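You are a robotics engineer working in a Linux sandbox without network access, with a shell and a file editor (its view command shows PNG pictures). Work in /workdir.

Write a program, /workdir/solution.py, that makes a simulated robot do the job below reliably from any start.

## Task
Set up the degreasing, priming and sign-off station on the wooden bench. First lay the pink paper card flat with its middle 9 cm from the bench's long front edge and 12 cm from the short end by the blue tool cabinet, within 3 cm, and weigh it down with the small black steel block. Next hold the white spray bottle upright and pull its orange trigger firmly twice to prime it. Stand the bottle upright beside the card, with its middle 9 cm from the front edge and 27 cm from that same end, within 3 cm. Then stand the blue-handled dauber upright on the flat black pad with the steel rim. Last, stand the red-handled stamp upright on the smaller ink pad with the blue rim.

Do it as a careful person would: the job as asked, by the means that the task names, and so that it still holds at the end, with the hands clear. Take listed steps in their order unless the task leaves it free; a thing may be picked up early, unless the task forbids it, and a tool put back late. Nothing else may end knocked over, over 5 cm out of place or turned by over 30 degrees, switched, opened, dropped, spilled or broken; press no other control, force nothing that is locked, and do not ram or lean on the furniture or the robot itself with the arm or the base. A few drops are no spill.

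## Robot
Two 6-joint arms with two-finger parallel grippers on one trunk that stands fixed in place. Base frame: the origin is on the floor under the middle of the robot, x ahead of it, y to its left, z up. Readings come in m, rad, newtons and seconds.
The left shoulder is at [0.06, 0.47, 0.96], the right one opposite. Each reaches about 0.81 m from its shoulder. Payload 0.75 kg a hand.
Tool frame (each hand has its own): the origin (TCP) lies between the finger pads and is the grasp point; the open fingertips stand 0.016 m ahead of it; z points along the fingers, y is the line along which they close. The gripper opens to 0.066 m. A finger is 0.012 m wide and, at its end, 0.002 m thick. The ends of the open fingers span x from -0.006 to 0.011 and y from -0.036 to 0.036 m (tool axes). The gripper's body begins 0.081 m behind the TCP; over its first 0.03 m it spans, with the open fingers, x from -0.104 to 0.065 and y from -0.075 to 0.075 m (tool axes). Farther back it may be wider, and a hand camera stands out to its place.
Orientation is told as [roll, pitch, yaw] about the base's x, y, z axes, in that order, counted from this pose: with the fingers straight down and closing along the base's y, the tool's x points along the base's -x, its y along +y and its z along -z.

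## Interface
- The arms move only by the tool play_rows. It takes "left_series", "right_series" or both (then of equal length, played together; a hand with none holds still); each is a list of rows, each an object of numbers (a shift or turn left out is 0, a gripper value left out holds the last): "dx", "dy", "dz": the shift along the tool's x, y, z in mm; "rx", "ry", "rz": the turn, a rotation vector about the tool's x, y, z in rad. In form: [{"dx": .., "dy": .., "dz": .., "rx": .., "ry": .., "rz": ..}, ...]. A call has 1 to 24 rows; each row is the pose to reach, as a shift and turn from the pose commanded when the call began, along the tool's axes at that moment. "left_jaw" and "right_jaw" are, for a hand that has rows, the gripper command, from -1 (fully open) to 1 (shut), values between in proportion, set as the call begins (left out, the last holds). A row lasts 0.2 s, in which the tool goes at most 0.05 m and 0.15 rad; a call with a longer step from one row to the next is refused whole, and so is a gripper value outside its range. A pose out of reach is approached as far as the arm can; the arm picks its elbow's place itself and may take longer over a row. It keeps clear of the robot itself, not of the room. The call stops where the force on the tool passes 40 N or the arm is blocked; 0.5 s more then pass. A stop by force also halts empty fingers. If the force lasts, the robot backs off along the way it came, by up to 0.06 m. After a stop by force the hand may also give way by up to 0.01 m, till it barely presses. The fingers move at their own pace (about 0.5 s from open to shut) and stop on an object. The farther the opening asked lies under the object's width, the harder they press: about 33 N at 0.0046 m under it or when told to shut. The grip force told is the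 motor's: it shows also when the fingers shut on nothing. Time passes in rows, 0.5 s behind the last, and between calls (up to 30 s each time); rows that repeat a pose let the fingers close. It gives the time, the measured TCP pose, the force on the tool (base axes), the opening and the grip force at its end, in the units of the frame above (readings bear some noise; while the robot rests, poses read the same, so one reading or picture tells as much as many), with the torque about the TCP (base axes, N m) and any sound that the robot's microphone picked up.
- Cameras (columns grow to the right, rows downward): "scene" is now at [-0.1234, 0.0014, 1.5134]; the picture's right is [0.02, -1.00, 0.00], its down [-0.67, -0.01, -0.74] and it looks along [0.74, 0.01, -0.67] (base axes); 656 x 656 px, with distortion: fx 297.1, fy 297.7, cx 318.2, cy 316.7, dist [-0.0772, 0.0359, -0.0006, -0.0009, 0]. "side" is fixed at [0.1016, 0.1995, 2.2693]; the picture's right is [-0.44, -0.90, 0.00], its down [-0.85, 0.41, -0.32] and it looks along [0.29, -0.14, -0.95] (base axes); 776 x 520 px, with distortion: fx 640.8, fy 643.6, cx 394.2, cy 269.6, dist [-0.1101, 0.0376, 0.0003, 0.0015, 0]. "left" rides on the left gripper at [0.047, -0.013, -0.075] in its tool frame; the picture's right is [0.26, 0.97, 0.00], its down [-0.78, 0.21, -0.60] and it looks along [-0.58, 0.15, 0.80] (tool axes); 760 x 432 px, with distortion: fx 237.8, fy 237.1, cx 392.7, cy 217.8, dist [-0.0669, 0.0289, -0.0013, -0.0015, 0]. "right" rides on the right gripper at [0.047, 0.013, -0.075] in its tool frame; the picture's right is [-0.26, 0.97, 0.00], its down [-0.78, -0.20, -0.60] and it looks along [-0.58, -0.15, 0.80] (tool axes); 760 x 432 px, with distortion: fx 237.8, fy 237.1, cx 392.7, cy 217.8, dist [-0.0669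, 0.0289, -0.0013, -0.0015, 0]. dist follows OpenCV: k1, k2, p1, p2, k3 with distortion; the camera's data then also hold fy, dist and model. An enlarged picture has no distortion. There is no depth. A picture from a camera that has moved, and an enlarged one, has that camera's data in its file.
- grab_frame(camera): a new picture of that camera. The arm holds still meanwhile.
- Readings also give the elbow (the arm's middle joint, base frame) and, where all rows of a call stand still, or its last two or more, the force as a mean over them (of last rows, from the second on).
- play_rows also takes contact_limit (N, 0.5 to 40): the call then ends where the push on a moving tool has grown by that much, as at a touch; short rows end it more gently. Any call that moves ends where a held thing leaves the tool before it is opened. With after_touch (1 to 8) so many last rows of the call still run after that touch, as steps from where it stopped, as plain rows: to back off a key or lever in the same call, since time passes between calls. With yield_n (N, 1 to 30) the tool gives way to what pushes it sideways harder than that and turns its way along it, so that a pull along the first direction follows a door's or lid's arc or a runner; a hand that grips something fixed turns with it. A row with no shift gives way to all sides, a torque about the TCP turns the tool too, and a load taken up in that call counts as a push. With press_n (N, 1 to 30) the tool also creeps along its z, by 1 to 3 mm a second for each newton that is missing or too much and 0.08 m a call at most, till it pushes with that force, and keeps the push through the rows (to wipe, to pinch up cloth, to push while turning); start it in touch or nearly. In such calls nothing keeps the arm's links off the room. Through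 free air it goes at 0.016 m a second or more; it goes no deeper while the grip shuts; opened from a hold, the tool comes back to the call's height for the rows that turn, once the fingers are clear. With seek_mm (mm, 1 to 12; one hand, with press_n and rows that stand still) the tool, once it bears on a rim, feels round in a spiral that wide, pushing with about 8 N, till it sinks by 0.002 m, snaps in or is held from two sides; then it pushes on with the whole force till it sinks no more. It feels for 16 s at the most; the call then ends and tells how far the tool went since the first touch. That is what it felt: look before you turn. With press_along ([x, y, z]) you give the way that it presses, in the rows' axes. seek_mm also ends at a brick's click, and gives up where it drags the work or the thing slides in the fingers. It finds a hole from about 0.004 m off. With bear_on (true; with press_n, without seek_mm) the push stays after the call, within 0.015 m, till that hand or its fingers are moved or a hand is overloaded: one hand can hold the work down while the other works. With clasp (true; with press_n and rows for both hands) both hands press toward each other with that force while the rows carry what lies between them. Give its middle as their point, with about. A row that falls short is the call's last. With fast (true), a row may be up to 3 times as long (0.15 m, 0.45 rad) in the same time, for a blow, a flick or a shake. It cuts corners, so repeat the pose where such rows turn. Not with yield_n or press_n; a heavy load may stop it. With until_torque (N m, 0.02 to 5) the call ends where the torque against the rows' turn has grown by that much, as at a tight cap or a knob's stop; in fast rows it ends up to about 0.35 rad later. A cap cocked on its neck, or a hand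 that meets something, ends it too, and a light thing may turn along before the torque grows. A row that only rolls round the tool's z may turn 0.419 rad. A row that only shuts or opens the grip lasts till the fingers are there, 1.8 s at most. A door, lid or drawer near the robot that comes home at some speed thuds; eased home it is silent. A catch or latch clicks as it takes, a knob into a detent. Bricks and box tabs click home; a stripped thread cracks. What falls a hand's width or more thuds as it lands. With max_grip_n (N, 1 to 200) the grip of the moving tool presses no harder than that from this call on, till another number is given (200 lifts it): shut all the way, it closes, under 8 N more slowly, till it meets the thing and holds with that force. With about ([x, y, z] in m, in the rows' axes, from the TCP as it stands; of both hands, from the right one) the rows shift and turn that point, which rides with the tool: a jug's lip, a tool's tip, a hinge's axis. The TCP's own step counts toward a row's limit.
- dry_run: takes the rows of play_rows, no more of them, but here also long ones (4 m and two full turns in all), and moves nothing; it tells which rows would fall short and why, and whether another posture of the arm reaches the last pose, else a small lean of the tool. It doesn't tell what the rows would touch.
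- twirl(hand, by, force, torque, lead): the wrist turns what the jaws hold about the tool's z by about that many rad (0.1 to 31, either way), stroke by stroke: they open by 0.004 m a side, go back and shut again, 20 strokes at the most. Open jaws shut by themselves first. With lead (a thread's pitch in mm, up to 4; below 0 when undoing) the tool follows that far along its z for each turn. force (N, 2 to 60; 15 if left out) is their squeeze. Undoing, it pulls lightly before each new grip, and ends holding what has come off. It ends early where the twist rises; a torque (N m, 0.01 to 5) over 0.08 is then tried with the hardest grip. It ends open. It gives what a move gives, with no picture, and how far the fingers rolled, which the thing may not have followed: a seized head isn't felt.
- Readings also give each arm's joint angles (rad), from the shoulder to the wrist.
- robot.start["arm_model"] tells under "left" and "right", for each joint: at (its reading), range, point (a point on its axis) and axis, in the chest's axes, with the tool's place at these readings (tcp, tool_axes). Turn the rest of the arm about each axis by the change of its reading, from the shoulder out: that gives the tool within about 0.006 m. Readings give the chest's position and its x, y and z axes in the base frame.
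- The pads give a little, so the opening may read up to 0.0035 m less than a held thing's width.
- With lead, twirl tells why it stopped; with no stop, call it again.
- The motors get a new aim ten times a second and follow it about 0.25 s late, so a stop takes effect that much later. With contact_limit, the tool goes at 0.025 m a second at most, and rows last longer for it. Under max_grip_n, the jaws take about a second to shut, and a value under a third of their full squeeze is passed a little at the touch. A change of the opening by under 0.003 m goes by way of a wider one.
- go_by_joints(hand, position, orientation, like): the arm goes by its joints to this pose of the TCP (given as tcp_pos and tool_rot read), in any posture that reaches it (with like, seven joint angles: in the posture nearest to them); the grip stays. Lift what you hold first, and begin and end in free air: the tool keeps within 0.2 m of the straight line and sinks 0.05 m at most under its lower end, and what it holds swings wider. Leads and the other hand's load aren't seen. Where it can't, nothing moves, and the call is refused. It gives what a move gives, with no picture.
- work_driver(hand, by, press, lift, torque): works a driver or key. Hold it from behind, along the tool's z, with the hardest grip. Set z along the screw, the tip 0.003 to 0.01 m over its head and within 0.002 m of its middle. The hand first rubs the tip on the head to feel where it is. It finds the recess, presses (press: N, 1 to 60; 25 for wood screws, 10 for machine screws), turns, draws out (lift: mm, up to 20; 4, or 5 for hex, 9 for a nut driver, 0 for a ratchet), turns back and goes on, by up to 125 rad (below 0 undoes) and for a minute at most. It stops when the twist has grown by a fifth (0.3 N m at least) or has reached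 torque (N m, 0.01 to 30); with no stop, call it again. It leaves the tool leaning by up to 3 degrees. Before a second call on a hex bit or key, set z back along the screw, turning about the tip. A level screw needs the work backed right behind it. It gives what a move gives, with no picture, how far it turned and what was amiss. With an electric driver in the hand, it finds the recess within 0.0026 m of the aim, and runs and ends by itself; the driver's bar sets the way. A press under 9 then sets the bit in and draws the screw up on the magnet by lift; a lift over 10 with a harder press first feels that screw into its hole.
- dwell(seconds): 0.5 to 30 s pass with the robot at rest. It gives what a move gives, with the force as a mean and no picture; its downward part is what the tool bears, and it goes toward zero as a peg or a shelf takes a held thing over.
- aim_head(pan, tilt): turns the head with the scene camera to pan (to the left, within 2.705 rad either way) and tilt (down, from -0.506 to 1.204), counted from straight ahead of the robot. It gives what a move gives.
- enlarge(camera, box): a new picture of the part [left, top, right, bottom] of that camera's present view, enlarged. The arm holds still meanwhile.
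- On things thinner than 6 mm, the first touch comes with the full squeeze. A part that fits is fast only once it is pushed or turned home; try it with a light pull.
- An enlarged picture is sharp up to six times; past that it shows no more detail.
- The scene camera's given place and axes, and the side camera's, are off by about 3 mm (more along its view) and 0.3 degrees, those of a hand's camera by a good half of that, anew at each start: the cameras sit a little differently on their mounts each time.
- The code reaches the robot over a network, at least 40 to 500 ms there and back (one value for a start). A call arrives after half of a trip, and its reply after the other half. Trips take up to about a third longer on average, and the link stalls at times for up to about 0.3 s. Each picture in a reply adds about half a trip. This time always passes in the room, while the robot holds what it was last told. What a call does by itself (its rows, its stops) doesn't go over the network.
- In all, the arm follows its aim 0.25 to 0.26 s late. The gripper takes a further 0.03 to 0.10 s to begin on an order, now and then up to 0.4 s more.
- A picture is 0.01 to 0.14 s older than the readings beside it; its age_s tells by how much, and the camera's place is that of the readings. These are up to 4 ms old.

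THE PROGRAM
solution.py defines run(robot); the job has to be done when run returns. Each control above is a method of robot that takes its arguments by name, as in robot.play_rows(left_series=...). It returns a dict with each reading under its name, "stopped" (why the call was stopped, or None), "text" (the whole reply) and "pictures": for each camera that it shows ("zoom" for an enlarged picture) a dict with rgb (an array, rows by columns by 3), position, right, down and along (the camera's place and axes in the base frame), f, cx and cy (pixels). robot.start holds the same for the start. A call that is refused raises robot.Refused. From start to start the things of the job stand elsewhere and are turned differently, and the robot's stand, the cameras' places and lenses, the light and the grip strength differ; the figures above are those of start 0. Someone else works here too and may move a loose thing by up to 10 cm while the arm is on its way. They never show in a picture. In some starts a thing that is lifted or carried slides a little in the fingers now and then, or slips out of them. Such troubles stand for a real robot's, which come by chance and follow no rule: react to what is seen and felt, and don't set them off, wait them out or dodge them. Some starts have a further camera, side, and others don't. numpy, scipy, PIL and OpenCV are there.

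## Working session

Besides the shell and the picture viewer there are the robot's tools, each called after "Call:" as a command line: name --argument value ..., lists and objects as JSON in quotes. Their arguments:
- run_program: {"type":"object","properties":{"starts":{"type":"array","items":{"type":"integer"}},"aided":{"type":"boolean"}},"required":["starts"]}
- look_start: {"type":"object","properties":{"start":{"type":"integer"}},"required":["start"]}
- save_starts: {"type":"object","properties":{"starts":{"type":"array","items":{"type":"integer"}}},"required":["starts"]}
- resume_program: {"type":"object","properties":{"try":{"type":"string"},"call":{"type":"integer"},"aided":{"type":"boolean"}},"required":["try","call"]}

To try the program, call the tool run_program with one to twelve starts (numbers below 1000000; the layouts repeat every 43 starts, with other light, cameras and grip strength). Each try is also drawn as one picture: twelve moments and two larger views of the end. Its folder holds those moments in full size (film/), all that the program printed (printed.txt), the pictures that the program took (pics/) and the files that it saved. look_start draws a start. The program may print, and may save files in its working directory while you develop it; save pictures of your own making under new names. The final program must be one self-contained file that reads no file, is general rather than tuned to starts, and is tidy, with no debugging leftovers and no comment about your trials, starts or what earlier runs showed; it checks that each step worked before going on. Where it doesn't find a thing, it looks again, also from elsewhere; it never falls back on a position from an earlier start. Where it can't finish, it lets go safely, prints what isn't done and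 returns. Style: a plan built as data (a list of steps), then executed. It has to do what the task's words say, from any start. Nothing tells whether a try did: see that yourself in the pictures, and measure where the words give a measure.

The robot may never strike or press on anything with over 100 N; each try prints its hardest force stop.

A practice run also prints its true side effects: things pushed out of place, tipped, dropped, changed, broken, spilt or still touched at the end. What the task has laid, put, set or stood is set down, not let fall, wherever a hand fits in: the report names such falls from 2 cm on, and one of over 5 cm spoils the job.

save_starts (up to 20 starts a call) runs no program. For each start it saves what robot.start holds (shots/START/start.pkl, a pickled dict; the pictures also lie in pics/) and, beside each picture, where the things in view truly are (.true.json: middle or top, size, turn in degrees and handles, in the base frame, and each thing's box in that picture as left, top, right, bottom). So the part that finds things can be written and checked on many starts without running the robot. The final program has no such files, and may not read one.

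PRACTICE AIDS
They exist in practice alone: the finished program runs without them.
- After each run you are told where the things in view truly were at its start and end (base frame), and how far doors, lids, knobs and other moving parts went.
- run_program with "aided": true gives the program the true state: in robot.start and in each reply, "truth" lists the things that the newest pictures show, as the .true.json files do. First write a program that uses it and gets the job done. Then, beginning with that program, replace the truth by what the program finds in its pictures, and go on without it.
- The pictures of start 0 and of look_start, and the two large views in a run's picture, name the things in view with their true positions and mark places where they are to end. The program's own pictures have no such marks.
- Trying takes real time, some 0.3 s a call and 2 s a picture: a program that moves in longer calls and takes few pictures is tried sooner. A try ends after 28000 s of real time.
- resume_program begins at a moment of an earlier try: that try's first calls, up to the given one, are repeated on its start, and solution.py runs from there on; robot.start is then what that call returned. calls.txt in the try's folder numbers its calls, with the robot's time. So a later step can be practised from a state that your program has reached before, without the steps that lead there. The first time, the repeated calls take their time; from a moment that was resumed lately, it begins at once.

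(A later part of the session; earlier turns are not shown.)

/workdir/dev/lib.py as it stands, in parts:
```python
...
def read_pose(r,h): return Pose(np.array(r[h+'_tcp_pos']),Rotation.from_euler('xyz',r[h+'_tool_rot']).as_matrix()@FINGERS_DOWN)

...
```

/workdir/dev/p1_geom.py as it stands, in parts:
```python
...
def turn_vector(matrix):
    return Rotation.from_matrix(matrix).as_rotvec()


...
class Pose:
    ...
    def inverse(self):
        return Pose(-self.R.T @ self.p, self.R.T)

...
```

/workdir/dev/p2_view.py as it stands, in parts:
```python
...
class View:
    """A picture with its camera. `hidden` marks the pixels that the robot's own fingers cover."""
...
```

View /workdir/m.png

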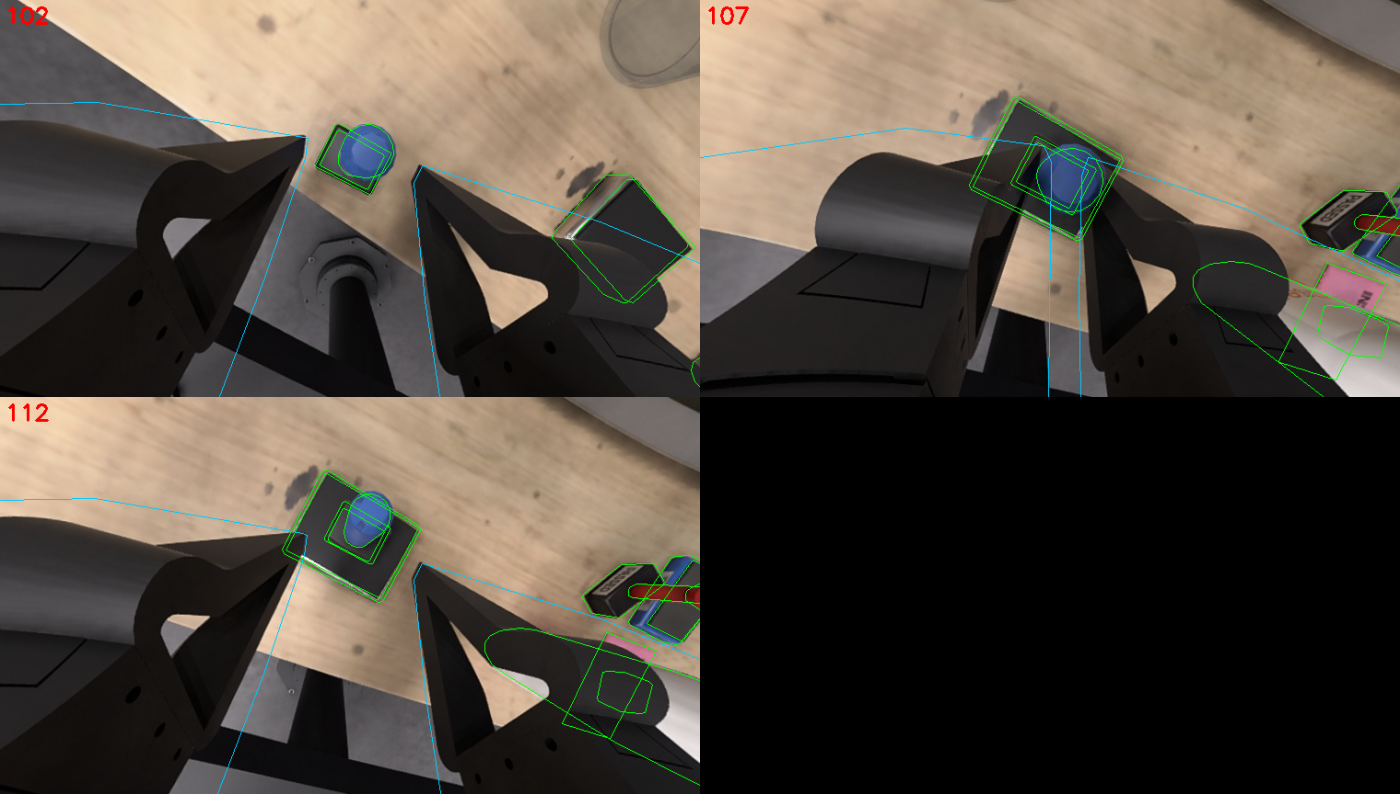

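```bash
cd /workdir; grep "look right" runs/018*/trace.txt | cut -c1-150 | sed 's/  */ /g'; python3 - <<'E'
exec(open('/workdir/dev/lib.py').read())
import pickle
st,log=pickle.load(open(f'/workdir/runs/006_start2/log.pkl','rb'))
mount={h:read_pose(st,h).inverse()*View(st['pictures'][h]).pose for h in('left','right')}
last=st
for n,k,r,_ in log:
    if 'left_tcp_pos' in r: last=r
    for h in('left','right'):
        if h in (r.get('pictures') or {}):
            m=read_pose(last,h).inverse()*View(r['pictures'][h]).pose
            print(n,h,((m.p-mount[h].p)*1000).round(1),(turn_vector(m.R@mount[h].R.T)*1000).round(1),np.round(last[h+'_tcp_pos'],2))
E
```

```text
[10] look right fix [ 5.1 -3.7 1.7] [ 2.5 2.2 -1. ] err [-12. -2. 0. 58. -3. -3. 6. -8. -0.] 0.7
[12] look right fix [1.9 1.4 0.8] [-0. 0.1 -0. ] err [-12. -2. -1. 58. 1. -2. 6. -7. -0.] 0.5
[15] look right fix [1.4 1.1 1. ] [0.1 0.1 0. ] err [-13. -3. -1. 58. 2. -2. 7. -7. -0.] 0.4
[22] look right fix [-0.4 1.6 0.3] [0.2 0.1 0. ] err [-14. -5. 1. 63. 4. -6. 6. -6. -1.] 0.4
[24] look right fix [1. 0.8 1.2] [ 0. 0.1 -0.1] err [-14. -5. 1. 64. 4. -5. 6. -6. -1.] 0.4
[26] look right fix [1.1 1. 0.7] [-0. 0. -0.] err [-14. -5. 1. 64. 5. -6. 6. -6. -1.] 0.4
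[29] look right fix [0.6 0.1 1.3] [0. 0.2 0.1] err [-14. -5. 1. 65. 5. -9. 6. -6. -1.] 0.7
[31] look right fix [ 0.5 -0.4 0.2] [0.1 0.1 0.1] err [-14. -4. 0. 67. 7. -10. 6. -6. -1.] 0.6
[33] look right fix [ 0.7 -0.4 -0.3] [-0.1 0.1 0.1] err [-14. -4. 0. 66. 8. -11. 6. -6. -0.] 0.5
[40] look right fix [ 1.4 -0.1 0.7] [ 0. -0. -0.2] err [-15. -5. 0. 66. 8. -10. 7. -6. -0.] 0.6
[45] look right fix [1. 0.1 0.5] [ 0.1 -0.1 -0. ] err [-15. -5. 0. 68. 7. -10. 7. -6. -0.] 0.6
[69] look right fix [-1.9 -0.2 0.3] [ 0.1 -0.5 -0.1] err [-19. -4. -3. 65. 8. -19. 6. -6. -0.] 0.5
[72] look right fix [-2.1 2.1 -0.3] [-0.1 0.2 -0.2] err [-19. -4. -2. 65. 6. -17. 6. -6. 0.] 0.5
[121] look right fix [-2. 1.8 -1.1] [ 0.2 0.5 -0.1] err [-18. -3. -1. 66. 7. -13. 8. -6. 0.] 1.0
[123] look right fix [-3.2 2.2 -0.8] [-0. 0.2 -0.1] err [-18. -2. -1. 66. 9. -14. 8. -6. 1.] 1.1
[126] look right fix [-2.3 2.1 -0.7] [ 0. 0.1 -0. ] err [-17. -2. -1. 66. 8. -12. 8. -6. 1.] 1.0
[130] look right fix [-2. 2.2 -0.6] [-0.1 0.1 0. ] err [-17. -2. -0. 66. 8. -12. 8. -6. 1.] 1.0
[136] look right fix [-2.5 0.8 -1. ] [-0.1 0.1 0. ] err [-18. -2. -1. 66. 8. -13. 8. -6. 1.] 1.0
[142] look right fix [-3.3 1.6 -1. ] [-0. 0.2 -0. ] err [-18. -2. -0. 66. 9. -12. 8. -6. 1.] 1.0
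grab_frame right [-1.7  1.5  0.3] [-1.3 -1.4 -0.3] [ 0.38 -0.2   1.06]
grab_frame right [-1.9  1.   1.1] [ 0.9 -4.   1.8] [ 0.43 -0.2   1.01]
grab_frame right [-2.   0.8  0.6] [ 0.4 -2.3  2.8] [ 0.46 -0.15  1.01]
grab_frame right [-0.9  0.2  0.3] [2.2 1.2 3.7] [ 0.43 -0.15  1.01]
grab_frame right [-1.9 -2.4  0.1] [0.8 1.8 2.7] [ 0.38 -0.2   1.1 ]
grab_frame right [-0.9 -2.6  0.6] [-0.2  5.5  0.4] [ 0.47 -0.15  1.02]
grab_frame right [-0.3 -2.   0.7] [1.5 6.1 1.9] [ 0.52 -0.15  1.01]
grab_frame right [-1.3 -2.2  0.2] [-0.5  4.   0.4] [ 0.53 -0.15  1.01]
grab_frame right [-2.4 -2.4 -0.2] [-1.2  1.  -3.9] [ 0.43 -0.2   1.09]
grab_frame right [-2.5 -3.   0.2] [ 2.4  6.5 -4.5] [ 0.53 -0.15  1.01]
grab_frame right [-1.3  1.  -0.1] [-1.   0.5  8. ] [ 0.43 -0.2   1.09]
grab_frame left [-1.1 -0.4  1.4] [ 0.1 -1.1  1.5] [0.43 0.47 1.03]
grab_frame left [ 0.1  1.  -0.3] [ 1.1  2.8 -3.8] [0.43 0.47 1.09]
grab_frame left [-0.8  1.3  0.6] [3.7 4.1 1.2] [0.47 0.47 1.01]
grab_frame left [0.4 0.5 0.1] [2.7 3.4 2.3] [0.44 0.37 1.1 ]
grab_frame left [-0.4  1.3  0.9] [1.2 5.8 0. ] [0.44 0.31 1.12]
grab_frame left [-0.  -0.   0.6] [-3.   2.3  4.3] [0.44 0.31 1.11]
```

```bash
cd /workdir; ls; wc -l dev/*.py; cat dev/build.sh
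```

```text
dev
dev_bak1
m.png
m_scene.png
m_side.png
pics
runs
shots
solution.py
start0
tab.py
tab2.py
    44 dev/base0.py
    76 dev/dbg.py
    29 dev/err1.py
    35 dev/kin0.py
    11 dev/lag.py
    23 dev/lag2.py
    20 dev/lib.py
    14 dev/looks.py
    18 dev/m1.py
    12 dev/mont.py
    22 dev/ov1.py
    26 dev/ov2.py
    19 dev/ov3.py
    36 dev/p0_head.py
    81 dev/p1_geom.py
   226 dev/p2_view.py
   242 dev/p3_things.py
   292 dev/p4_arm.py
   238 dev/p5_room.py
   285 dev/p6_handle.py
   267 dev/p7_steps.py
    16 dev/reg1.py
    20 dev/reg2.py
    10 dev/t1.py
    29 dev/t2.py
    24 dev/t3.py
     9 dev/t4.py
    13 dev/t5.py
    12 dev/t6.py
    44 dev/t7.py
    49 dev/x1.py
    19 dev/x2.py
    39 dev/x3.py
    37 dev/x4.py
    42 dev/x5.py
    19 dev/x6.py
  2398 total
#!/bin/bash
# usage: build.sh [extra files appended after the parts]
cd /workdir; cat dev/p[0-9]_*.py "$@" > solution.py; python3 -c "import ast;ast.parse(open('solution.py').read())"
```

```bash
cd /workdir; cat dev/p0_head.py dev/p1_geom.py dev/p2_view.py
```

```text
"""Sets up the degreasing, priming and sign-off station.

The head camera finds the bench and the things on it and maps the wood grain. Pictures from the hands are
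matched against that map, which tells where a hand truly is. Every move is checked against a model of the
room before it is played, and every step of PLAN is checked before the next one begins.
Units are metres, radians and newtons; places are in the base frame unless they are said to be on the bench.
"""
import copy
import itertools
from dataclasses import dataclass, field

import cv2
import numpy as np
from scipy.spatial.transform import Rotation

UP = np.array([0.0, 0.0, 1.0])
FINGERS_DOWN = np.diag([-1.0, 1.0, -1.0])
BENCH_HEIGHT = 0.9
BENCH_THICKNESS = 0.04
OVEN_FRONT = 0.33

# What the arms keep out of besides the loose things, as x, y and z ranges on the bench.
FURNISHINGS = {
    "bench": ((0.0, 0.7), (0.0, 2.4), (-0.9, 0.0)),
    "oven": ((OVEN_FRONT, 0.75), (0.035, 0.42), (0.0, 0.53)),
    "oven handle": ((0.253, OVEN_FRONT), (0.05, 0.08), (0.195, 0.43)),
    "oven dial": ((0.302, OVEN_FRONT), (0.09, 0.13), (0.05, 0.095)),
    "cabinet": ((0.18, 0.8), (-0.9, -0.17), (-0.9, 0.14)),
    "jug": ((0.238, 0.39), (0.53, 0.65), (0.0, 0.145)),
    "cup": ((0.083, 0.157), (0.873, 0.947), (0.0, 0.1)),
    "back of the bench": ((0.245, 0.7), (0.7, 1.4), (0.0, 0.065)),
    "scale": ((0.05, 0.29), (1.03, 1.23), (0.0, 0.025)),
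}
# The robot's own trunk, and the space in front of it in which the work is looked for, in the base frame.
TRUNK = (-0.4, 0.17), (-0.65, 0.65), (0.0, 0.87)
WORK_SPACE = (0.31, 0.75), (-0.5, 0.6), (0.86, 0.92)


# ---------------------------------------------------------------- geometry

class Trouble(Exception):
    """Something did not work as it should."""


def turn(vector):
    return Rotation.from_rotvec(vector).as_matrix()


def turn_vector(matrix):
    return Rotation.from_matrix(matrix).as_rotvec()


def length(vector):
    return np.linalg.norm(vector, axis=-1)


def unit(vector):
    return vector / np.linalg.norm(vector, axis=-1, keepdims=True)


def ramp(value, low, high):
    return np.clip((value - low) / (high - low), 0.0, 1.0)


@dataclass
class Pose:
    p: np.ndarray
    R: np.ndarray = field(default_factory=lambda: np.eye(3))

    def __mul__(self, other):
        return Pose(self.p + self.R @ other.p, self.R @ other.R)

    def inverse(self):
        return Pose(-self.R.T @ self.p, self.R.T)

    def apply(self, points):
        return np.asarray(points) @ self.R.T + self.p

    def shifted(self, shift):
        return Pose(self.p + shift, self.R)

    def nudged(self, twist):
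        """Shifted by twist[:3] and turned about its own origin by twist[3:]."""
        return Pose(self.p + twist[:3], turn(twist[3:]) @ self.R)

    def twist_to(self, other):
        return np.r_[other.p - self.p, turn_vector(other.R @ self.R.T)]

    @property
    def yaw(self):
        return np.arctan2(self.R[1, 0] - self.R[0, 1], self.R[0, 0] + self.R[1, 1])

    @property
    def lean(self):
        return np.arccos(np.clip(self.R[2, 2], -1, 1))


def upright(place, yaw):
    return Pose(np.array(place, float), turn(UP * yaw))


def corners(xs, ys, zs):
    return np.array(list(itertools.product(xs, ys, zs)), float)


def slab(size_x, size_y, bottom, top, rounding=0.0):
    """Corner points of a box about the z axis, with its upright edges rounded off."""
    x, y = size_x / 2, size_y / 2
    return np.vstack([corners((-x, x), (rounding - y, y - rounding), (bottom, top)),
                      corners((rounding - x, x - rounding), (-y, y), (bottom, top))])


def rings(*levels):
    """Points of a round body, from (height, radius) or (height, radius along x, radius along y)."""
    angle = np.arange(16) * np.pi / 8
    return np.vstack([np.c_[level[1] * np.cos(angle), level[-1] * np.sin(angle), np.full(16, level[0])]
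                      for level in levels])


# ---------------------------------------------------------------- pictures

WOOD_TINT = np.array([0.72, 0.62, 0.48], np.float32)


class View:
    """A picture with its camera. `hidden` marks the pixels that the robot's own fingers cover."""

    def __init__(self, picture):
        self.rgb = picture["rgb"]
        u, _, vt = np.linalg.svd(np.column_stack([picture["right"], picture["down"], picture["along"]]))
        self.pose = Pose(np.array(picture["position"], float), u @ vt)
        self.focal = np.array([picture["f"], picture.get("fy", picture["f"])])
        self.centre = np.array([picture["cx"], picture["cy"]])
        self.dist = np.array(picture.get("dist", np.zeros(5)), float)
        self.hidden = np.zeros(self.rgb.shape[:2], np.uint8)
        self.wood = WOOD_TINT * 230

    def placed(self, pose):
        view = copy.copy(self)
        view.pose = pose
        return view

    def project(self, points):
        local = (np.asarray(points) - self.pose.p) @ self.pose.R
        x, y = np.moveaxis(local[..., :2] / np.maximum(local[..., 2:], 1e-3), -1, 0)
        k1, k2, p1, p2 = self.dist[:4]
        r2 = np.minimum(x * x + y * y, 9.0)
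        gain = 1 + k1 * r2 + k2 * r2 * r2
        bent = np.stack([x * gain + 2 * p1 * x * y + p2 * (r2 + 2 * x * x),
                         y * gain + 2 * p2 * x * y + p1 * (r2 + 2 * y * y)], -1)
        return np.clip(bent * self.focal + self.centre, -2e4, 2e4)

    def on_level(self, pixels, height):
        """The points at this height that are seen at these pixels."""
        matrix = np.array([[self.focal[0], 0, self.centre[0]], [0, self.focal[1], self.centre[1]], [0, 0, 1]])
        flat = cv2.undistortPoints(np.array(pixels, float).reshape(-1, 1, 2), matrix, self.dist)[:, 0]
        rays = np.c_[flat, np.ones(len(flat))] @ self.pose.R.T
        return self.pose.p + rays * (height - self.pose.p[2]) / np.minimum(rays[:, 2:], -1e-3)

    def sample(self, points):
        """Colours at a grid of points, and which of the points are in view."""
        pixels = self.project(points).astype(np.float32)
        colours = cv2.remap(self.rgb, pixels, None, cv2.INTER_LINEAR)
        hidden = cv2.remap(self.hidden, pixels, None, cv2.INTER_NEAREST, borderValue=1)
        return colours.astype(np.float32), hidden == 0

    def balance_on(self, bench):
        """Notes what colour the bench's wood has in this picture."""
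        colours, seen = self.sample(level_grid(bench, np.arange(0.005, 0.3, 0.005), np.arange(0.005, 1.0, 0.005)))
        rgb = colours[seen] + 1
        r, g, b = rgb.T
        woody = rgb[(r > 1.03 * g) & (r < 1.45 * g) & (g > 1.06 * b) & (g < 1.8 * b) & (g > 45)]
        if len(woody) > 30:
            warmth = np.log(woody[:, 0] / woody[:, 2])
            woody = woody[warmth > np.percentile(warmth, 85) - 0.14]
            self.wood = np.median(woody[woody[:, 1] >= np.percentile(woody[:, 1], 30)], axis=0)

    def balanced(self, points):
        """As sample, with the colour cast taken out: the bench's wood becomes WOOD_TINT."""
        colours, seen = self.sample(points)
        return (colours + 4) / (self.wood + 4) * WOOD_TINT, seen

    def covered(self, hulls, margin=3):
        """The same picture with these convex bodies marked as hiding what is behind them."""
        view = copy.copy(self)
        view.hidden = self.hidden.copy()
        for hull in hulls:
            hull = hull[(hull - self.pose.p) @ self.pose.R[:, 2] > 0.003]
            if len(hull):
                outline = cv2.convexHull(self.project(hull).astype(np.int32))
                cv2.fillConvexPoly(view.hidden, outline, 1)
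                cv2.polylines(view.hidden, [outline], True, 1, 2 * margin + 1)
        return view


def cue(name, colours):
    """How much each balanced colour looks like the named one, from 0 to 1."""
    r, g, b = np.moveaxis(colours, -1, 0)
    if name == "wood":
        return (ramp(np.abs(np.log(r / g) - 0.15), 0.2, 0.1) * ramp(np.abs(np.log(g / b) - 0.28), 0.22, 0.13)
                * ramp(g, 0.2, 0.34))
    if name == "pink":
        return ramp(r / g, 1.25, 1.45) * ramp(b / g, 0.9, 1.06) * ramp(b / r, 0.42, 0.55) * ramp(r, 0.2, 0.3)
    if name == "red":
        return ramp(r / g, 1.6, 2.4) * ramp(g / b, 1.7, 1.35) * ramp(b / r, 0.6, 0.45) * ramp(r, 0.12, 0.2)
    if name == "orange":
        return ramp(r / g, 1.35, 1.7) * ramp(g / b, 1.4, 1.9) * ramp(r, 0.12, 0.2)
    if name == "blue":
        return ramp(b / r, 1.25, 1.9) * ramp(b / g, 1.1, 1.35) * ramp(b, 0.12, 0.22)
    if name == "white":
        return ramp(r / b, 1.38, 1.22) * ramp(r / b, 0.7, 0.8) * ramp(g, 0.28, 0.42)
    if name == "dark":
        return ramp(colours.max(-1), 0.48, 0.3) * ramp(b / r, 1.9, 1.4) * ramp(r / g, 1.9, 1.4)
    return np.maximum(cue("dark", colours), ramp(r / b, 1.42, 1.28) * ramp(r / b, 0.6, 0.75))


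def level_grid(frame, xs, ys):
    x, y = np.meshgrid(xs, ys, indexing="ij")
    return frame.apply(np.stack([x, y, np.zeros_like(x)], -1))


def fit_line(along, across):
    """Slope and offset of the line that most of the points lie on."""
    slopes = np.linspace(-0.2, 0.2, 81)
    offsets = np.median(across - slopes[:, None] * along, axis=1)
    misses = np.abs(across - slopes[:, None] * along - offsets[:, None])
    close = misses[np.argmax((misses < 0.003).sum(1))] < 0.003
    if close.mean() < 0.4:
        raise Trouble("the bench's edges are not clear in the picture")
    return np.polyfit(along[close], across[close], 1)


def find_bench(view):
    """The bench's frame: at the right front corner of its top, x away from the robot, y along the front edge."""
    view.balance_on(Pose(np.array([0.4, -0.2, BENCH_HEIGHT])))
    xs, ys = np.arange(0.15, 1.0, 0.002), np.arange(-0.8, 0.7, 0.002)
    colours, seen = view.balanced(level_grid(Pose(UP * BENCH_HEIGHT), xs, ys))
    wood = cv2.morphologyEx(((cue("wood", colours) > 0.4) & seen).astype(np.uint8), cv2.MORPH_OPEN, np.ones((3, 3)))
    count, labels = cv2.connectedComponents(wood)
    areas = np.bincount(labels[xs > 0.4].ravel(), minlength=count)[1:]
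    if count < 2 or areas.max() < 10000:
        raise Trouble("the bench is not in view")
    top = labels == 1 + np.argmax(areas)
    columns = np.flatnonzero(top.any(0))[25:375]
    rim = np.c_[xs[top.argmax(0)[columns]] - 0.001, ys[columns], np.full(len(columns), BENCH_HEIGHT)]
    lower_rim = view.on_level(view.project(rim), BENCH_HEIGHT - BENCH_THICKNESS)
    slope, front = fit_line(lower_rim[:, 1], lower_rim[:, 0])
    rows = np.flatnonzero(top.any(1) & (xs > front + 0.02) & (xs < front + 0.3))
    end_slope, end = fit_line(xs[rows], ys[top.argmax(1)[rows]] - 0.001)
    corner = np.linalg.solve([[1, -slope], [-end_slope, 1]], [front, end])
    return upright([*corner, BENCH_HEIGHT], -np.arctan(slope))


class GrainMap:
    """The bench's wood grain seen from above; a hand's picture is matched against it."""
    CELL = 0.0015
    PATCH = 28
    BORDER = 44

    def __init__(self, bench):
        self.bench = bench
        self.xs = np.arange(-self.BORDER, 220 + self.BORDER) * self.CELL
        self.ys = np.arange(-self.BORDER, 680 + self.BORDER) * self.CELL
        self.points = level_grid(bench, self.xs, self.ys)
        self.inside = np.outer((self.xs > 0.008) & (self.xs < 0.32), (self.ys > 0.008) & (self.ys < 1.02))
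        self.grain = np.zeros(self.inside.shape, np.float32)
        self.known = np.zeros(self.inside.shape, np.float32)

    def grain_in(self, view, inside=True):
        colours, seen = view.balanced(self.points)
        offset = self.points - view.pose.p
        sharp = (offset ** 2).sum(-1) / np.abs(offset[..., 2]) / view.focal[0] < 0.004
        wood = ((cue("wood", colours) > 0.5) & seen & sharp & inside).astype(np.uint8)
        wood = cv2.erode(cv2.morphologyEx(wood, cv2.MORPH_CLOSE, np.ones((3, 3))), np.ones((5, 5))).astype(np.float32)
        shade = np.log(colours.sum(-1)) * wood
        fine, coarse = (cv2.GaussianBlur(shade, (0, 0), s) / (cv2.GaussianBlur(wood, (0, 0), s) + 1e-6)
                        for s in (0.9, 3.5))
        return (np.tanh((fine - coarse) / 0.03) * wood).astype(np.float32), wood

    def add(self, view):
        grain, known = self.grain_in(view, self.inside)
        fresh = known > self.known
        self.grain[fresh], self.known[fresh] = grain[fresh], 1.0

    def likeness(self, view, reach):
        """Middles of the picture's patches, and how well each fits the map at each shift up to `reach` cells."""
        grain, known = self.grain_in(view)
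        size, middles, fits = self.PATCH, [], []
        for i, j in itertools.product(*(range(reach, n - size - reach, size * 2 // 3) for n in known.shape)):
            patch = np.s_[i:i + size, j:j + size]
            window = np.s_[i - reach:i + size + reach, j - reach:j + size + reach]
            if known[patch].mean() < 0.45 or self.known[window].mean() < 0.15:
                continue
            both, mine, theirs = (cv2.matchTemplate(a, b, cv2.TM_CCORR) for a, b in (
                (self.grain[window], grain[patch]), (self.known[window], grain[patch] ** 2),
                (self.grain[window] ** 2, known[patch])))
            fits.append(both / np.sqrt((np.abs(mine) + 6) * (np.abs(theirs) + 6)))
            middles.append(np.average(self.points[patch].reshape(-1, 3), axis=0, weights=known[patch].ravel()))
        return np.array(middles), np.array(fits)

    def shift_rates(self, points, eye, pivot):
        """By how many cells the points move on the map for each part of a twist of the hand about `pivot`."""
        rays = points - eye
        moves = np.concatenate([np.broadcast_to(np.eye(3), (len(points), 3, 3)),
                                np.cross(np.eye(3), (points - pivot)[:, None])], axis=1)
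        moves = moves - rays[:, None] * moves[..., 2:] / rays[:, None, 2:]
        return (moves @ self.bench.R)[..., :2].transpose(0, 2, 1) / self.CELL

    def match(self, view, tool):
        """The tool's true pose and its covariance, from a picture taken at about `tool`; None if nothing fits."""
        mount, first = tool.inverse() * view.pose, tool
        firmness = np.diag(np.repeat([0.012, 0.06], 3) ** -2)
        random = np.random.default_rng(0)
        for reach in (24, 7, 3):
            eye = tool * mount
            middles, fits = self.likeness(view.placed(eye), reach)
            if len(middles) < 6:
                return None
            rates, side = self.shift_rates(middles, eye.p, tool.p), 2 * reach + 1
            peaks = np.array(np.unravel_index(fits.reshape(len(fits), -1).argmax(1), (side, side))).T
            index = np.arange(len(fits))
            heights = fits[index, peaks[:, 0], peaks[:, 1]]
            shifts = peaks - float(reach)
            for axis, step in enumerate(np.eye(2, dtype=int)):
                before, after = (fits[(index, *np.clip(peaks + s * step, 0, side - 1).T)] for s in (-1, 1))
                shifts[:, axis] += 0.5 * (after - before) / (2 * heights - before - after + 1e-6)
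            normal, pull = np.einsum("nij,nik->njk", rates, rates), np.einsum("nij,ni->nj", rates, shifts)
            back = firmness @ tool.twist_to(first)
            odds = np.maximum(heights, 0.01) ** 4
            draws = random.choice(len(fits), (800, 3), p=odds / odds.sum())
            twists = np.linalg.solve(normal[draws].sum(1) + firmness, (pull[draws].sum(1) + back)[..., None])[..., 0]
            cells = np.rint(np.einsum("nij,hj->hni", rates, twists)).astype(int) + reach
            votes = fits[(index, *np.moveaxis(np.clip(cells, 0, side - 1), -1, 0))] * (np.abs(cells - reach) <= reach).all(-1)
            twist = twists[np.argmax((np.maximum(votes, 0) ** 2).sum(1))]
            for slack in (3.0, 1.5, 1.0):
                miss = length(rates @ twist - shifts)
                weights = 4 * ramp(heights, 0.25, 0.7) / (1 + (miss / slack) ** 2) ** 2
                twist = np.linalg.solve(np.tensordot(weights, normal, 1) + firmness, weights @ pull + back)
            tool = tool.nudged(twist)
        agreeing = ((miss < 1.0) & (heights > 0.45)).sum()
        if agreeing < max(6, 0.3 * len(miss)):
            return None
        return tool, 6 * np.linalg.inv(np.tensordot(weights, normal, 1) + firmness)
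```

```bash
cd /workdir; cat dev/p3_things.py
```

```text
# ---------------------------------------------------------------- things

PLAIN_COLOURS = ("dark", "drab", "white")


@dataclass(eq=False)
class Thing:
    """A loose thing, described in its own frame, whose origin is the middle of its foot.

    parts: (colour, convex hull), from the bottom up.  boxes: (x range, y range, z range) that bound it.
    mark: (colour, height, width) of the patch by which it is first spotted.
    home: where it stood before the robot first took it.
    """
    name: str
    parts: list
    boxes: list
    mark: tuple
    symmetry: float = np.pi
    pose: Pose = None
    home: Pose = None

    def __post_init__(self):
        self.points = np.vstack([hull for _, hull in self.parts])
        self.height = self.points[:, 2].max()
        self.radius = length(self.points[:, :2]).max()
        self.flat = self.height < 0.02
        step = 0.012 if self.flat else 0.025
        self.skin = np.vstack([corners(*(np.linspace(low, high, int((high - low) / step) + 2) for low, high in box))
                               for box in self.boxes])

    def hulls(self, pose=None):
        return [(pose or self.pose).apply(hull) for _, hull in self.parts]

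    def blocks(self, pose=None):
        return [Block.spanning(pose or self.pose, *box) for box in self.boxes]

    def foot(self, pose=None):
        return Block.spanning(pose or self.pose, *self.boxes[0])


@dataclass
class Block:
    """A box that the arms must keep out of."""
    pose: Pose
    half: np.ndarray

    @staticmethod
    def spanning(frame, *ranges):
        return Block(frame * Pose(np.mean(ranges, axis=1)), np.ptp(ranges, axis=1) / 2)

    def distance(self, points):
        beyond = np.abs((points - self.pose.p) @ self.pose.R) - self.half
        return length(np.maximum(beyond, 0)) + np.minimum(beyond.max(-1), 0)

    def spacing(self, other):
        """The gap between two upright boxes seen from above; below zero, how far they overlap."""
        axes = np.hstack([self.pose.R[:2, :2], other.pose.R[:2, :2]])
        extent = sum(np.abs(axes.T @ box.pose.R[:2, :2]) @ box.half[:2] for box in (self, other))
        return (np.abs((other.pose.p - self.pose.p)[:2] @ axes) - extent).max()


def centred(size_x, size_y, bottom, top):
    return (-size_x / 2, size_x / 2), (-size_y / 2, size_y / 2), (bottom, top)


def profile(outline, width):
    """A flat part of the bottle, from its outline in x and z."""
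    return np.array([(x, y, z) for x, z in outline for y in (-width / 2, width / 2)])


def make_things():
    things = [
        Thing("card", [("pink", slab(0.127, 0.076, 0, 0.001))], [centred(0.127, 0.076, 0, 0.002)],
              ("pink", 0.001, 0.06)),
        Thing("bottle",
              [("white", rings((0, 0.047, 0.024), (0.01, 0.053, 0.029), (0.105, 0.053, 0.029), (0.13, 0.043, 0.026),
                               (0.186, 0.014))),
               ("white", rings((0.186, 0.0135), (0.213, 0.0135))),
               ("orange", profile([(0.030, 0.248), (0.040, 0.248), (0.047, 0.225), (0.040, 0.225)], 0.012)),
               ("orange", profile([(0.040, 0.225), (0.047, 0.225), (0.044, 0.201), (0.038, 0.201)], 0.012)),
               ("orange", rings((0.211, 0.0165), (0.229, 0.0165))),
               ("orange", rings((0.229, 0.011), (0.24, 0.011))),
               ("orange", profile([(0.044, 0.251), (0.058, 0.251), (0.058, 0.267), (0.044, 0.267)], 0.016)),
               ("white", profile([(-0.042, 0.23), (-0.035, 0.262), (-0.027, 0.269), (0.044, 0.27), (0.044, 0.248)],
                                 0.026))],
              [centred(0.106, 0.058, 0, 0.13), centred(0.076, 0.048, 0.13, 0.16), centred(0.05, 0.036, 0.16, 0.185),
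               centred(0.03, 0.03, 0.185, 0.23), ((0.034, 0.047), (-0.007, 0.007), (0.2, 0.25)),
               ((-0.042, 0.058), (-0.014, 0.014), (0.232, 0.27))],
              ("orange", 0.22, 0.024), symmetry=2 * np.pi),
        Thing("stamp",
              [("drab", slab(0.062, 0.03, 0, 0.022, 0.003)), ("red", rings((0.022, 0.0075), (0.058, 0.0075))),
               ("red", rings((0.055, 0.008), (0.061, 0.013), (0.071, 0.013), (0.077, 0.007)))],
              [centred(0.062, 0.03, 0, 0.023), centred(0.015, 0.015, 0.023, 0.056), centred(0.024, 0.024, 0.056, 0.078)],
              ("red", 0.066, 0.02)),
        Thing("dauber",
              [("drab", slab(0.038, 0.028, 0, 0.011, 0.001)), ("dark", slab(0.042, 0.032, 0.011, 0.02, 0.001)),
               ("blue", rings((0.02, 0.0108), (0.078, 0.0108), (0.083, 0.007)))],
              [centred(0.042, 0.032, 0, 0.022), centred(0.021, 0.021, 0.022, 0.085)], ("blue", 0.07, 0.018)),
        Thing("ink pad",
              [("blue", slab(0.09, 0.06, 0.001, 0.01, 0.003)), ("dark", slab(0.08, 0.05, 0.012, 0.013))],
              [centred(0.09, 0.06, 0, 0.014)], ("blue", 0.01, 0.09)),
        Thing("primer pad",
              [(None, slab(0.1, 0.08, 0.001, 0.014, 0.003)), ("dark", slab(0.092, 0.072, 0.014, 0.019))],
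              [centred(0.1, 0.08, 0, 0.019)], ("dark", 0.018, 0.07)),
        Thing("block",
              [("dark", np.vstack([slab(0.04, 0.03, 0.003, 0.022, 0.003), slab(0.034, 0.024, 0, 0.025)]))],
              [centred(0.04, 0.03, 0, 0.025)], ("dark", 0.014, 0.028)),
    ]
    return {thing.name: thing for thing in things}


class Silhouette:
    """Compares the picture around one place with how a thing would look there."""
    PIXELS = 26000

    def __init__(self, view, thing, pose, bench, others=(), slack=0.02):
        self.thing, self.eye = thing, view.pose.p
        offsets = pose.apply(thing.points) - self.eye
        along = unit(unit(offsets).mean(0))
        right = unit(np.cross(pose.R[:, 2] + [1e-3, 0, 0], along))
        self.axes = np.column_stack([right, np.cross(along, right), along])
        local = offsets @ self.axes
        depth = np.maximum(local[:, 2:], 0.03)
        self.low = np.clip(((local[:, :2] - slack) / depth).min(0), -1.5, 0)
        span = np.clip(((local[:, :2] + slack) / depth).max(0), 0, 1.5) - self.low
        self.focal = np.sqrt(self.PIXELS / span.prod())
        u, v = np.meshgrid(*(low + np.arange(int(size * self.focal)) / self.focal for low, size in zip(self.low, span)))
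        rays = np.stack([u, v, np.ones_like(u)], -1) @ self.axes.T
        self.colours, self.seen = view.balanced(self.eye + rays)
        behind = bench.inverse().apply(self.eye + rays * (bench.p[2] - self.eye[2]) / np.minimum(rays[..., 2:], -1e-3))
        self.on_bench = (behind[..., 0] > 0.002) & (behind[..., 1] > 0.002) & (behind[..., 0] < OVEN_FRONT - 0.005)
        self.nearest = np.full(u.shape, np.inf, np.float32)
        hulls = [hull for other in others if other.height > 0.005 for hull in other.hulls()]
        for hull in sorted(hulls, key=self.range_of, reverse=True):
            self.paint(self.nearest, hull, self.range_of(hull))
        self.cues, self.telling = [], []
        self.gains = np.zeros((len(thing.parts) + 1, *u.shape), np.float32)
        for gain, (colour, hull) in zip(self.gains[1:], thing.parts):
            self.cues.append(cue(colour, self.colours) if colour else np.full(u.shape, 0.5))
            visible = self.seen & (self.nearest > self.range_of(pose.apply(hull)) + (0.2 if thing.flat else 0.0))
            gain[:] = (2 * self.cues[-1] - 1) * visible
            if colour in PLAIN_COLOURS:
                visible &= self.on_bench & np.isinf(self.nearest)
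                gain[:] = 0.5 * np.where(visible, gain, np.minimum(gain, 0))
            self.telling.append(visible)
        self.index = np.arange(u.size)
        ranges = [self.range_of(hull) for hull in thing.hulls(pose)]
        self.order = range(len(ranges)) if thing.flat else np.argsort(ranges)[::-1].tolist()

    def range_of(self, hull):
        return float(length(hull.mean(0) - self.eye))

    def paint(self, image, hull, value):
        local = (hull - self.eye) @ self.axes
        if local[:, 2].min() > 0.005:
            pixels = np.clip((local[:, :2] / local[:, 2:] - self.low) * self.focal, -3e3, 3e3)
            cv2.fillConvexPoly(image, cv2.convexHull((pixels * 16).astype(np.int32)), value, shift=4)

    def labels(self, pose):
        labels = np.zeros(self.seen.shape, np.uint8)
        hulls = self.thing.hulls(pose)
        for number in self.order:
            self.paint(labels, hulls[number], number + 1)
        return labels

    def score(self, pose):
        return self.gains.ravel()[self.labels(pose).ravel() * np.int64(self.index.size) + self.index].sum()

    def climb(self, pose, twists, scales):
        """Tries the twists, in ever smaller steps, for as long as they make the thing fit better."""
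        best = self.score(pose)
        moves = [sign * twist for twist in twists for sign in (1, -1)]
        for scale in scales:
            for _ in range(12):
                before = best
                for move in moves:
                    trial = pose.nudged(move * scale)
                    score = self.score(trial)
                    if score > best:
                        best, pose = score, trial
                if best == before:
                    break
        return best, pose

    def sighting(self, pose):
        labels = self.labels(pose)
        samples = {}
        for number, (colour, _) in enumerate(self.thing.parts):
            values = self.cues[number][(labels == number + 1) & self.telling[number]]
            samples[colour] = np.r_[samples.get(colour, []), values]
        area = max((labels > 0).sum(), 1)
        shares = [values.mean() for colour, values in samples.items() if colour and len(values) > 0.04 * area]
        halo = (cv2.dilate(labels, np.ones((17, 17))) > 0) & (cv2.dilate(labels, np.ones((7, 7))) == 0)
        halo &= self.seen & self.on_bench & np.isinf(self.nearest)
        spill = cue(self.thing.mark[0], self.colours[halo]).mean() if halo.sum() > 20 else 0.0
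        return Sighting(pose, min(shares, default=0.0) - spill, sum(map(len, samples.values())) / area)


@dataclass
class Sighting:
    """A pose, how well the thing there explains the picture (1 at best), and what part of it is in view."""
    pose: Pose
    fit: float
    in_view: float


SLIDES = np.array([[1, 0, 0, 0, 0, 0], [0, 1, 0, 0, 0, 0], [0.7, 0.7, 0, 0, 0, 0], [0.7, -0.7, 0, 0, 0, 0],
                   [0, 0, 0, 0, 0, 30]]) * 0.001


def fit_thing(view, thing, guess, bench, others, any_turn=False):
    """Where near the guess the thing best fits the picture."""
    silhouette = Silhouette(view, thing, guess, bench, others)
    turns = np.arange(0, thing.symmetry, np.pi / 4) if any_turn else [0.0]
    starts = [silhouette.climb(guess.nudged(np.r_[0, 0, 0, UP * angle]), SLIDES, (8, 3)) for angle in turns]
    pose = max(starts, key=lambda start: start[0])[1]
    silhouette = Silhouette(view, thing, pose, bench, others, slack=0.012)
    pose = silhouette.climb(pose, SLIDES, (3, 1.2, 0.5))[1]
    return silhouette.sighting(pose)


def spot(view, thing, bench, others, level, near=None):
    """Places on the bench where the picture shows a patch like the thing's mark, the likeliest first."""
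    colour, height, width = thing.mark
    cell = 0.003
    xs, ys = np.arange(-0.03, 0.33, cell), np.arange(-0.01, 0.98, cell)
    points = level_grid(bench.shifted(UP * (level + height)), xs, ys)
    colours, seen = view.covered([hull for other in others for hull in other.hulls()], 2).balanced(points)
    like = cue(colour, colours) * seen
    size = int(width / cell) | 1
    strength = cv2.blur(like, (size, size)) - 0.7 * cv2.blur(like, (2 * size + 1, 2 * size + 1))
    strength[(xs < 0.0) | (xs > 0.32)] = strength[:, ys < 0.005] = 0
    if near is not None:
        strength[length(points[..., :2] - near[:2]) > 0.15] = 0
    places = []
    while len(places) < 4 and strength.max() > 0.04:
        place = points[np.unravel_index(strength.argmax(), strength.shape)]
        places.append(place - UP * height)
        strength[length(points - place) < max(width, 0.03)] = 0
    return places
```

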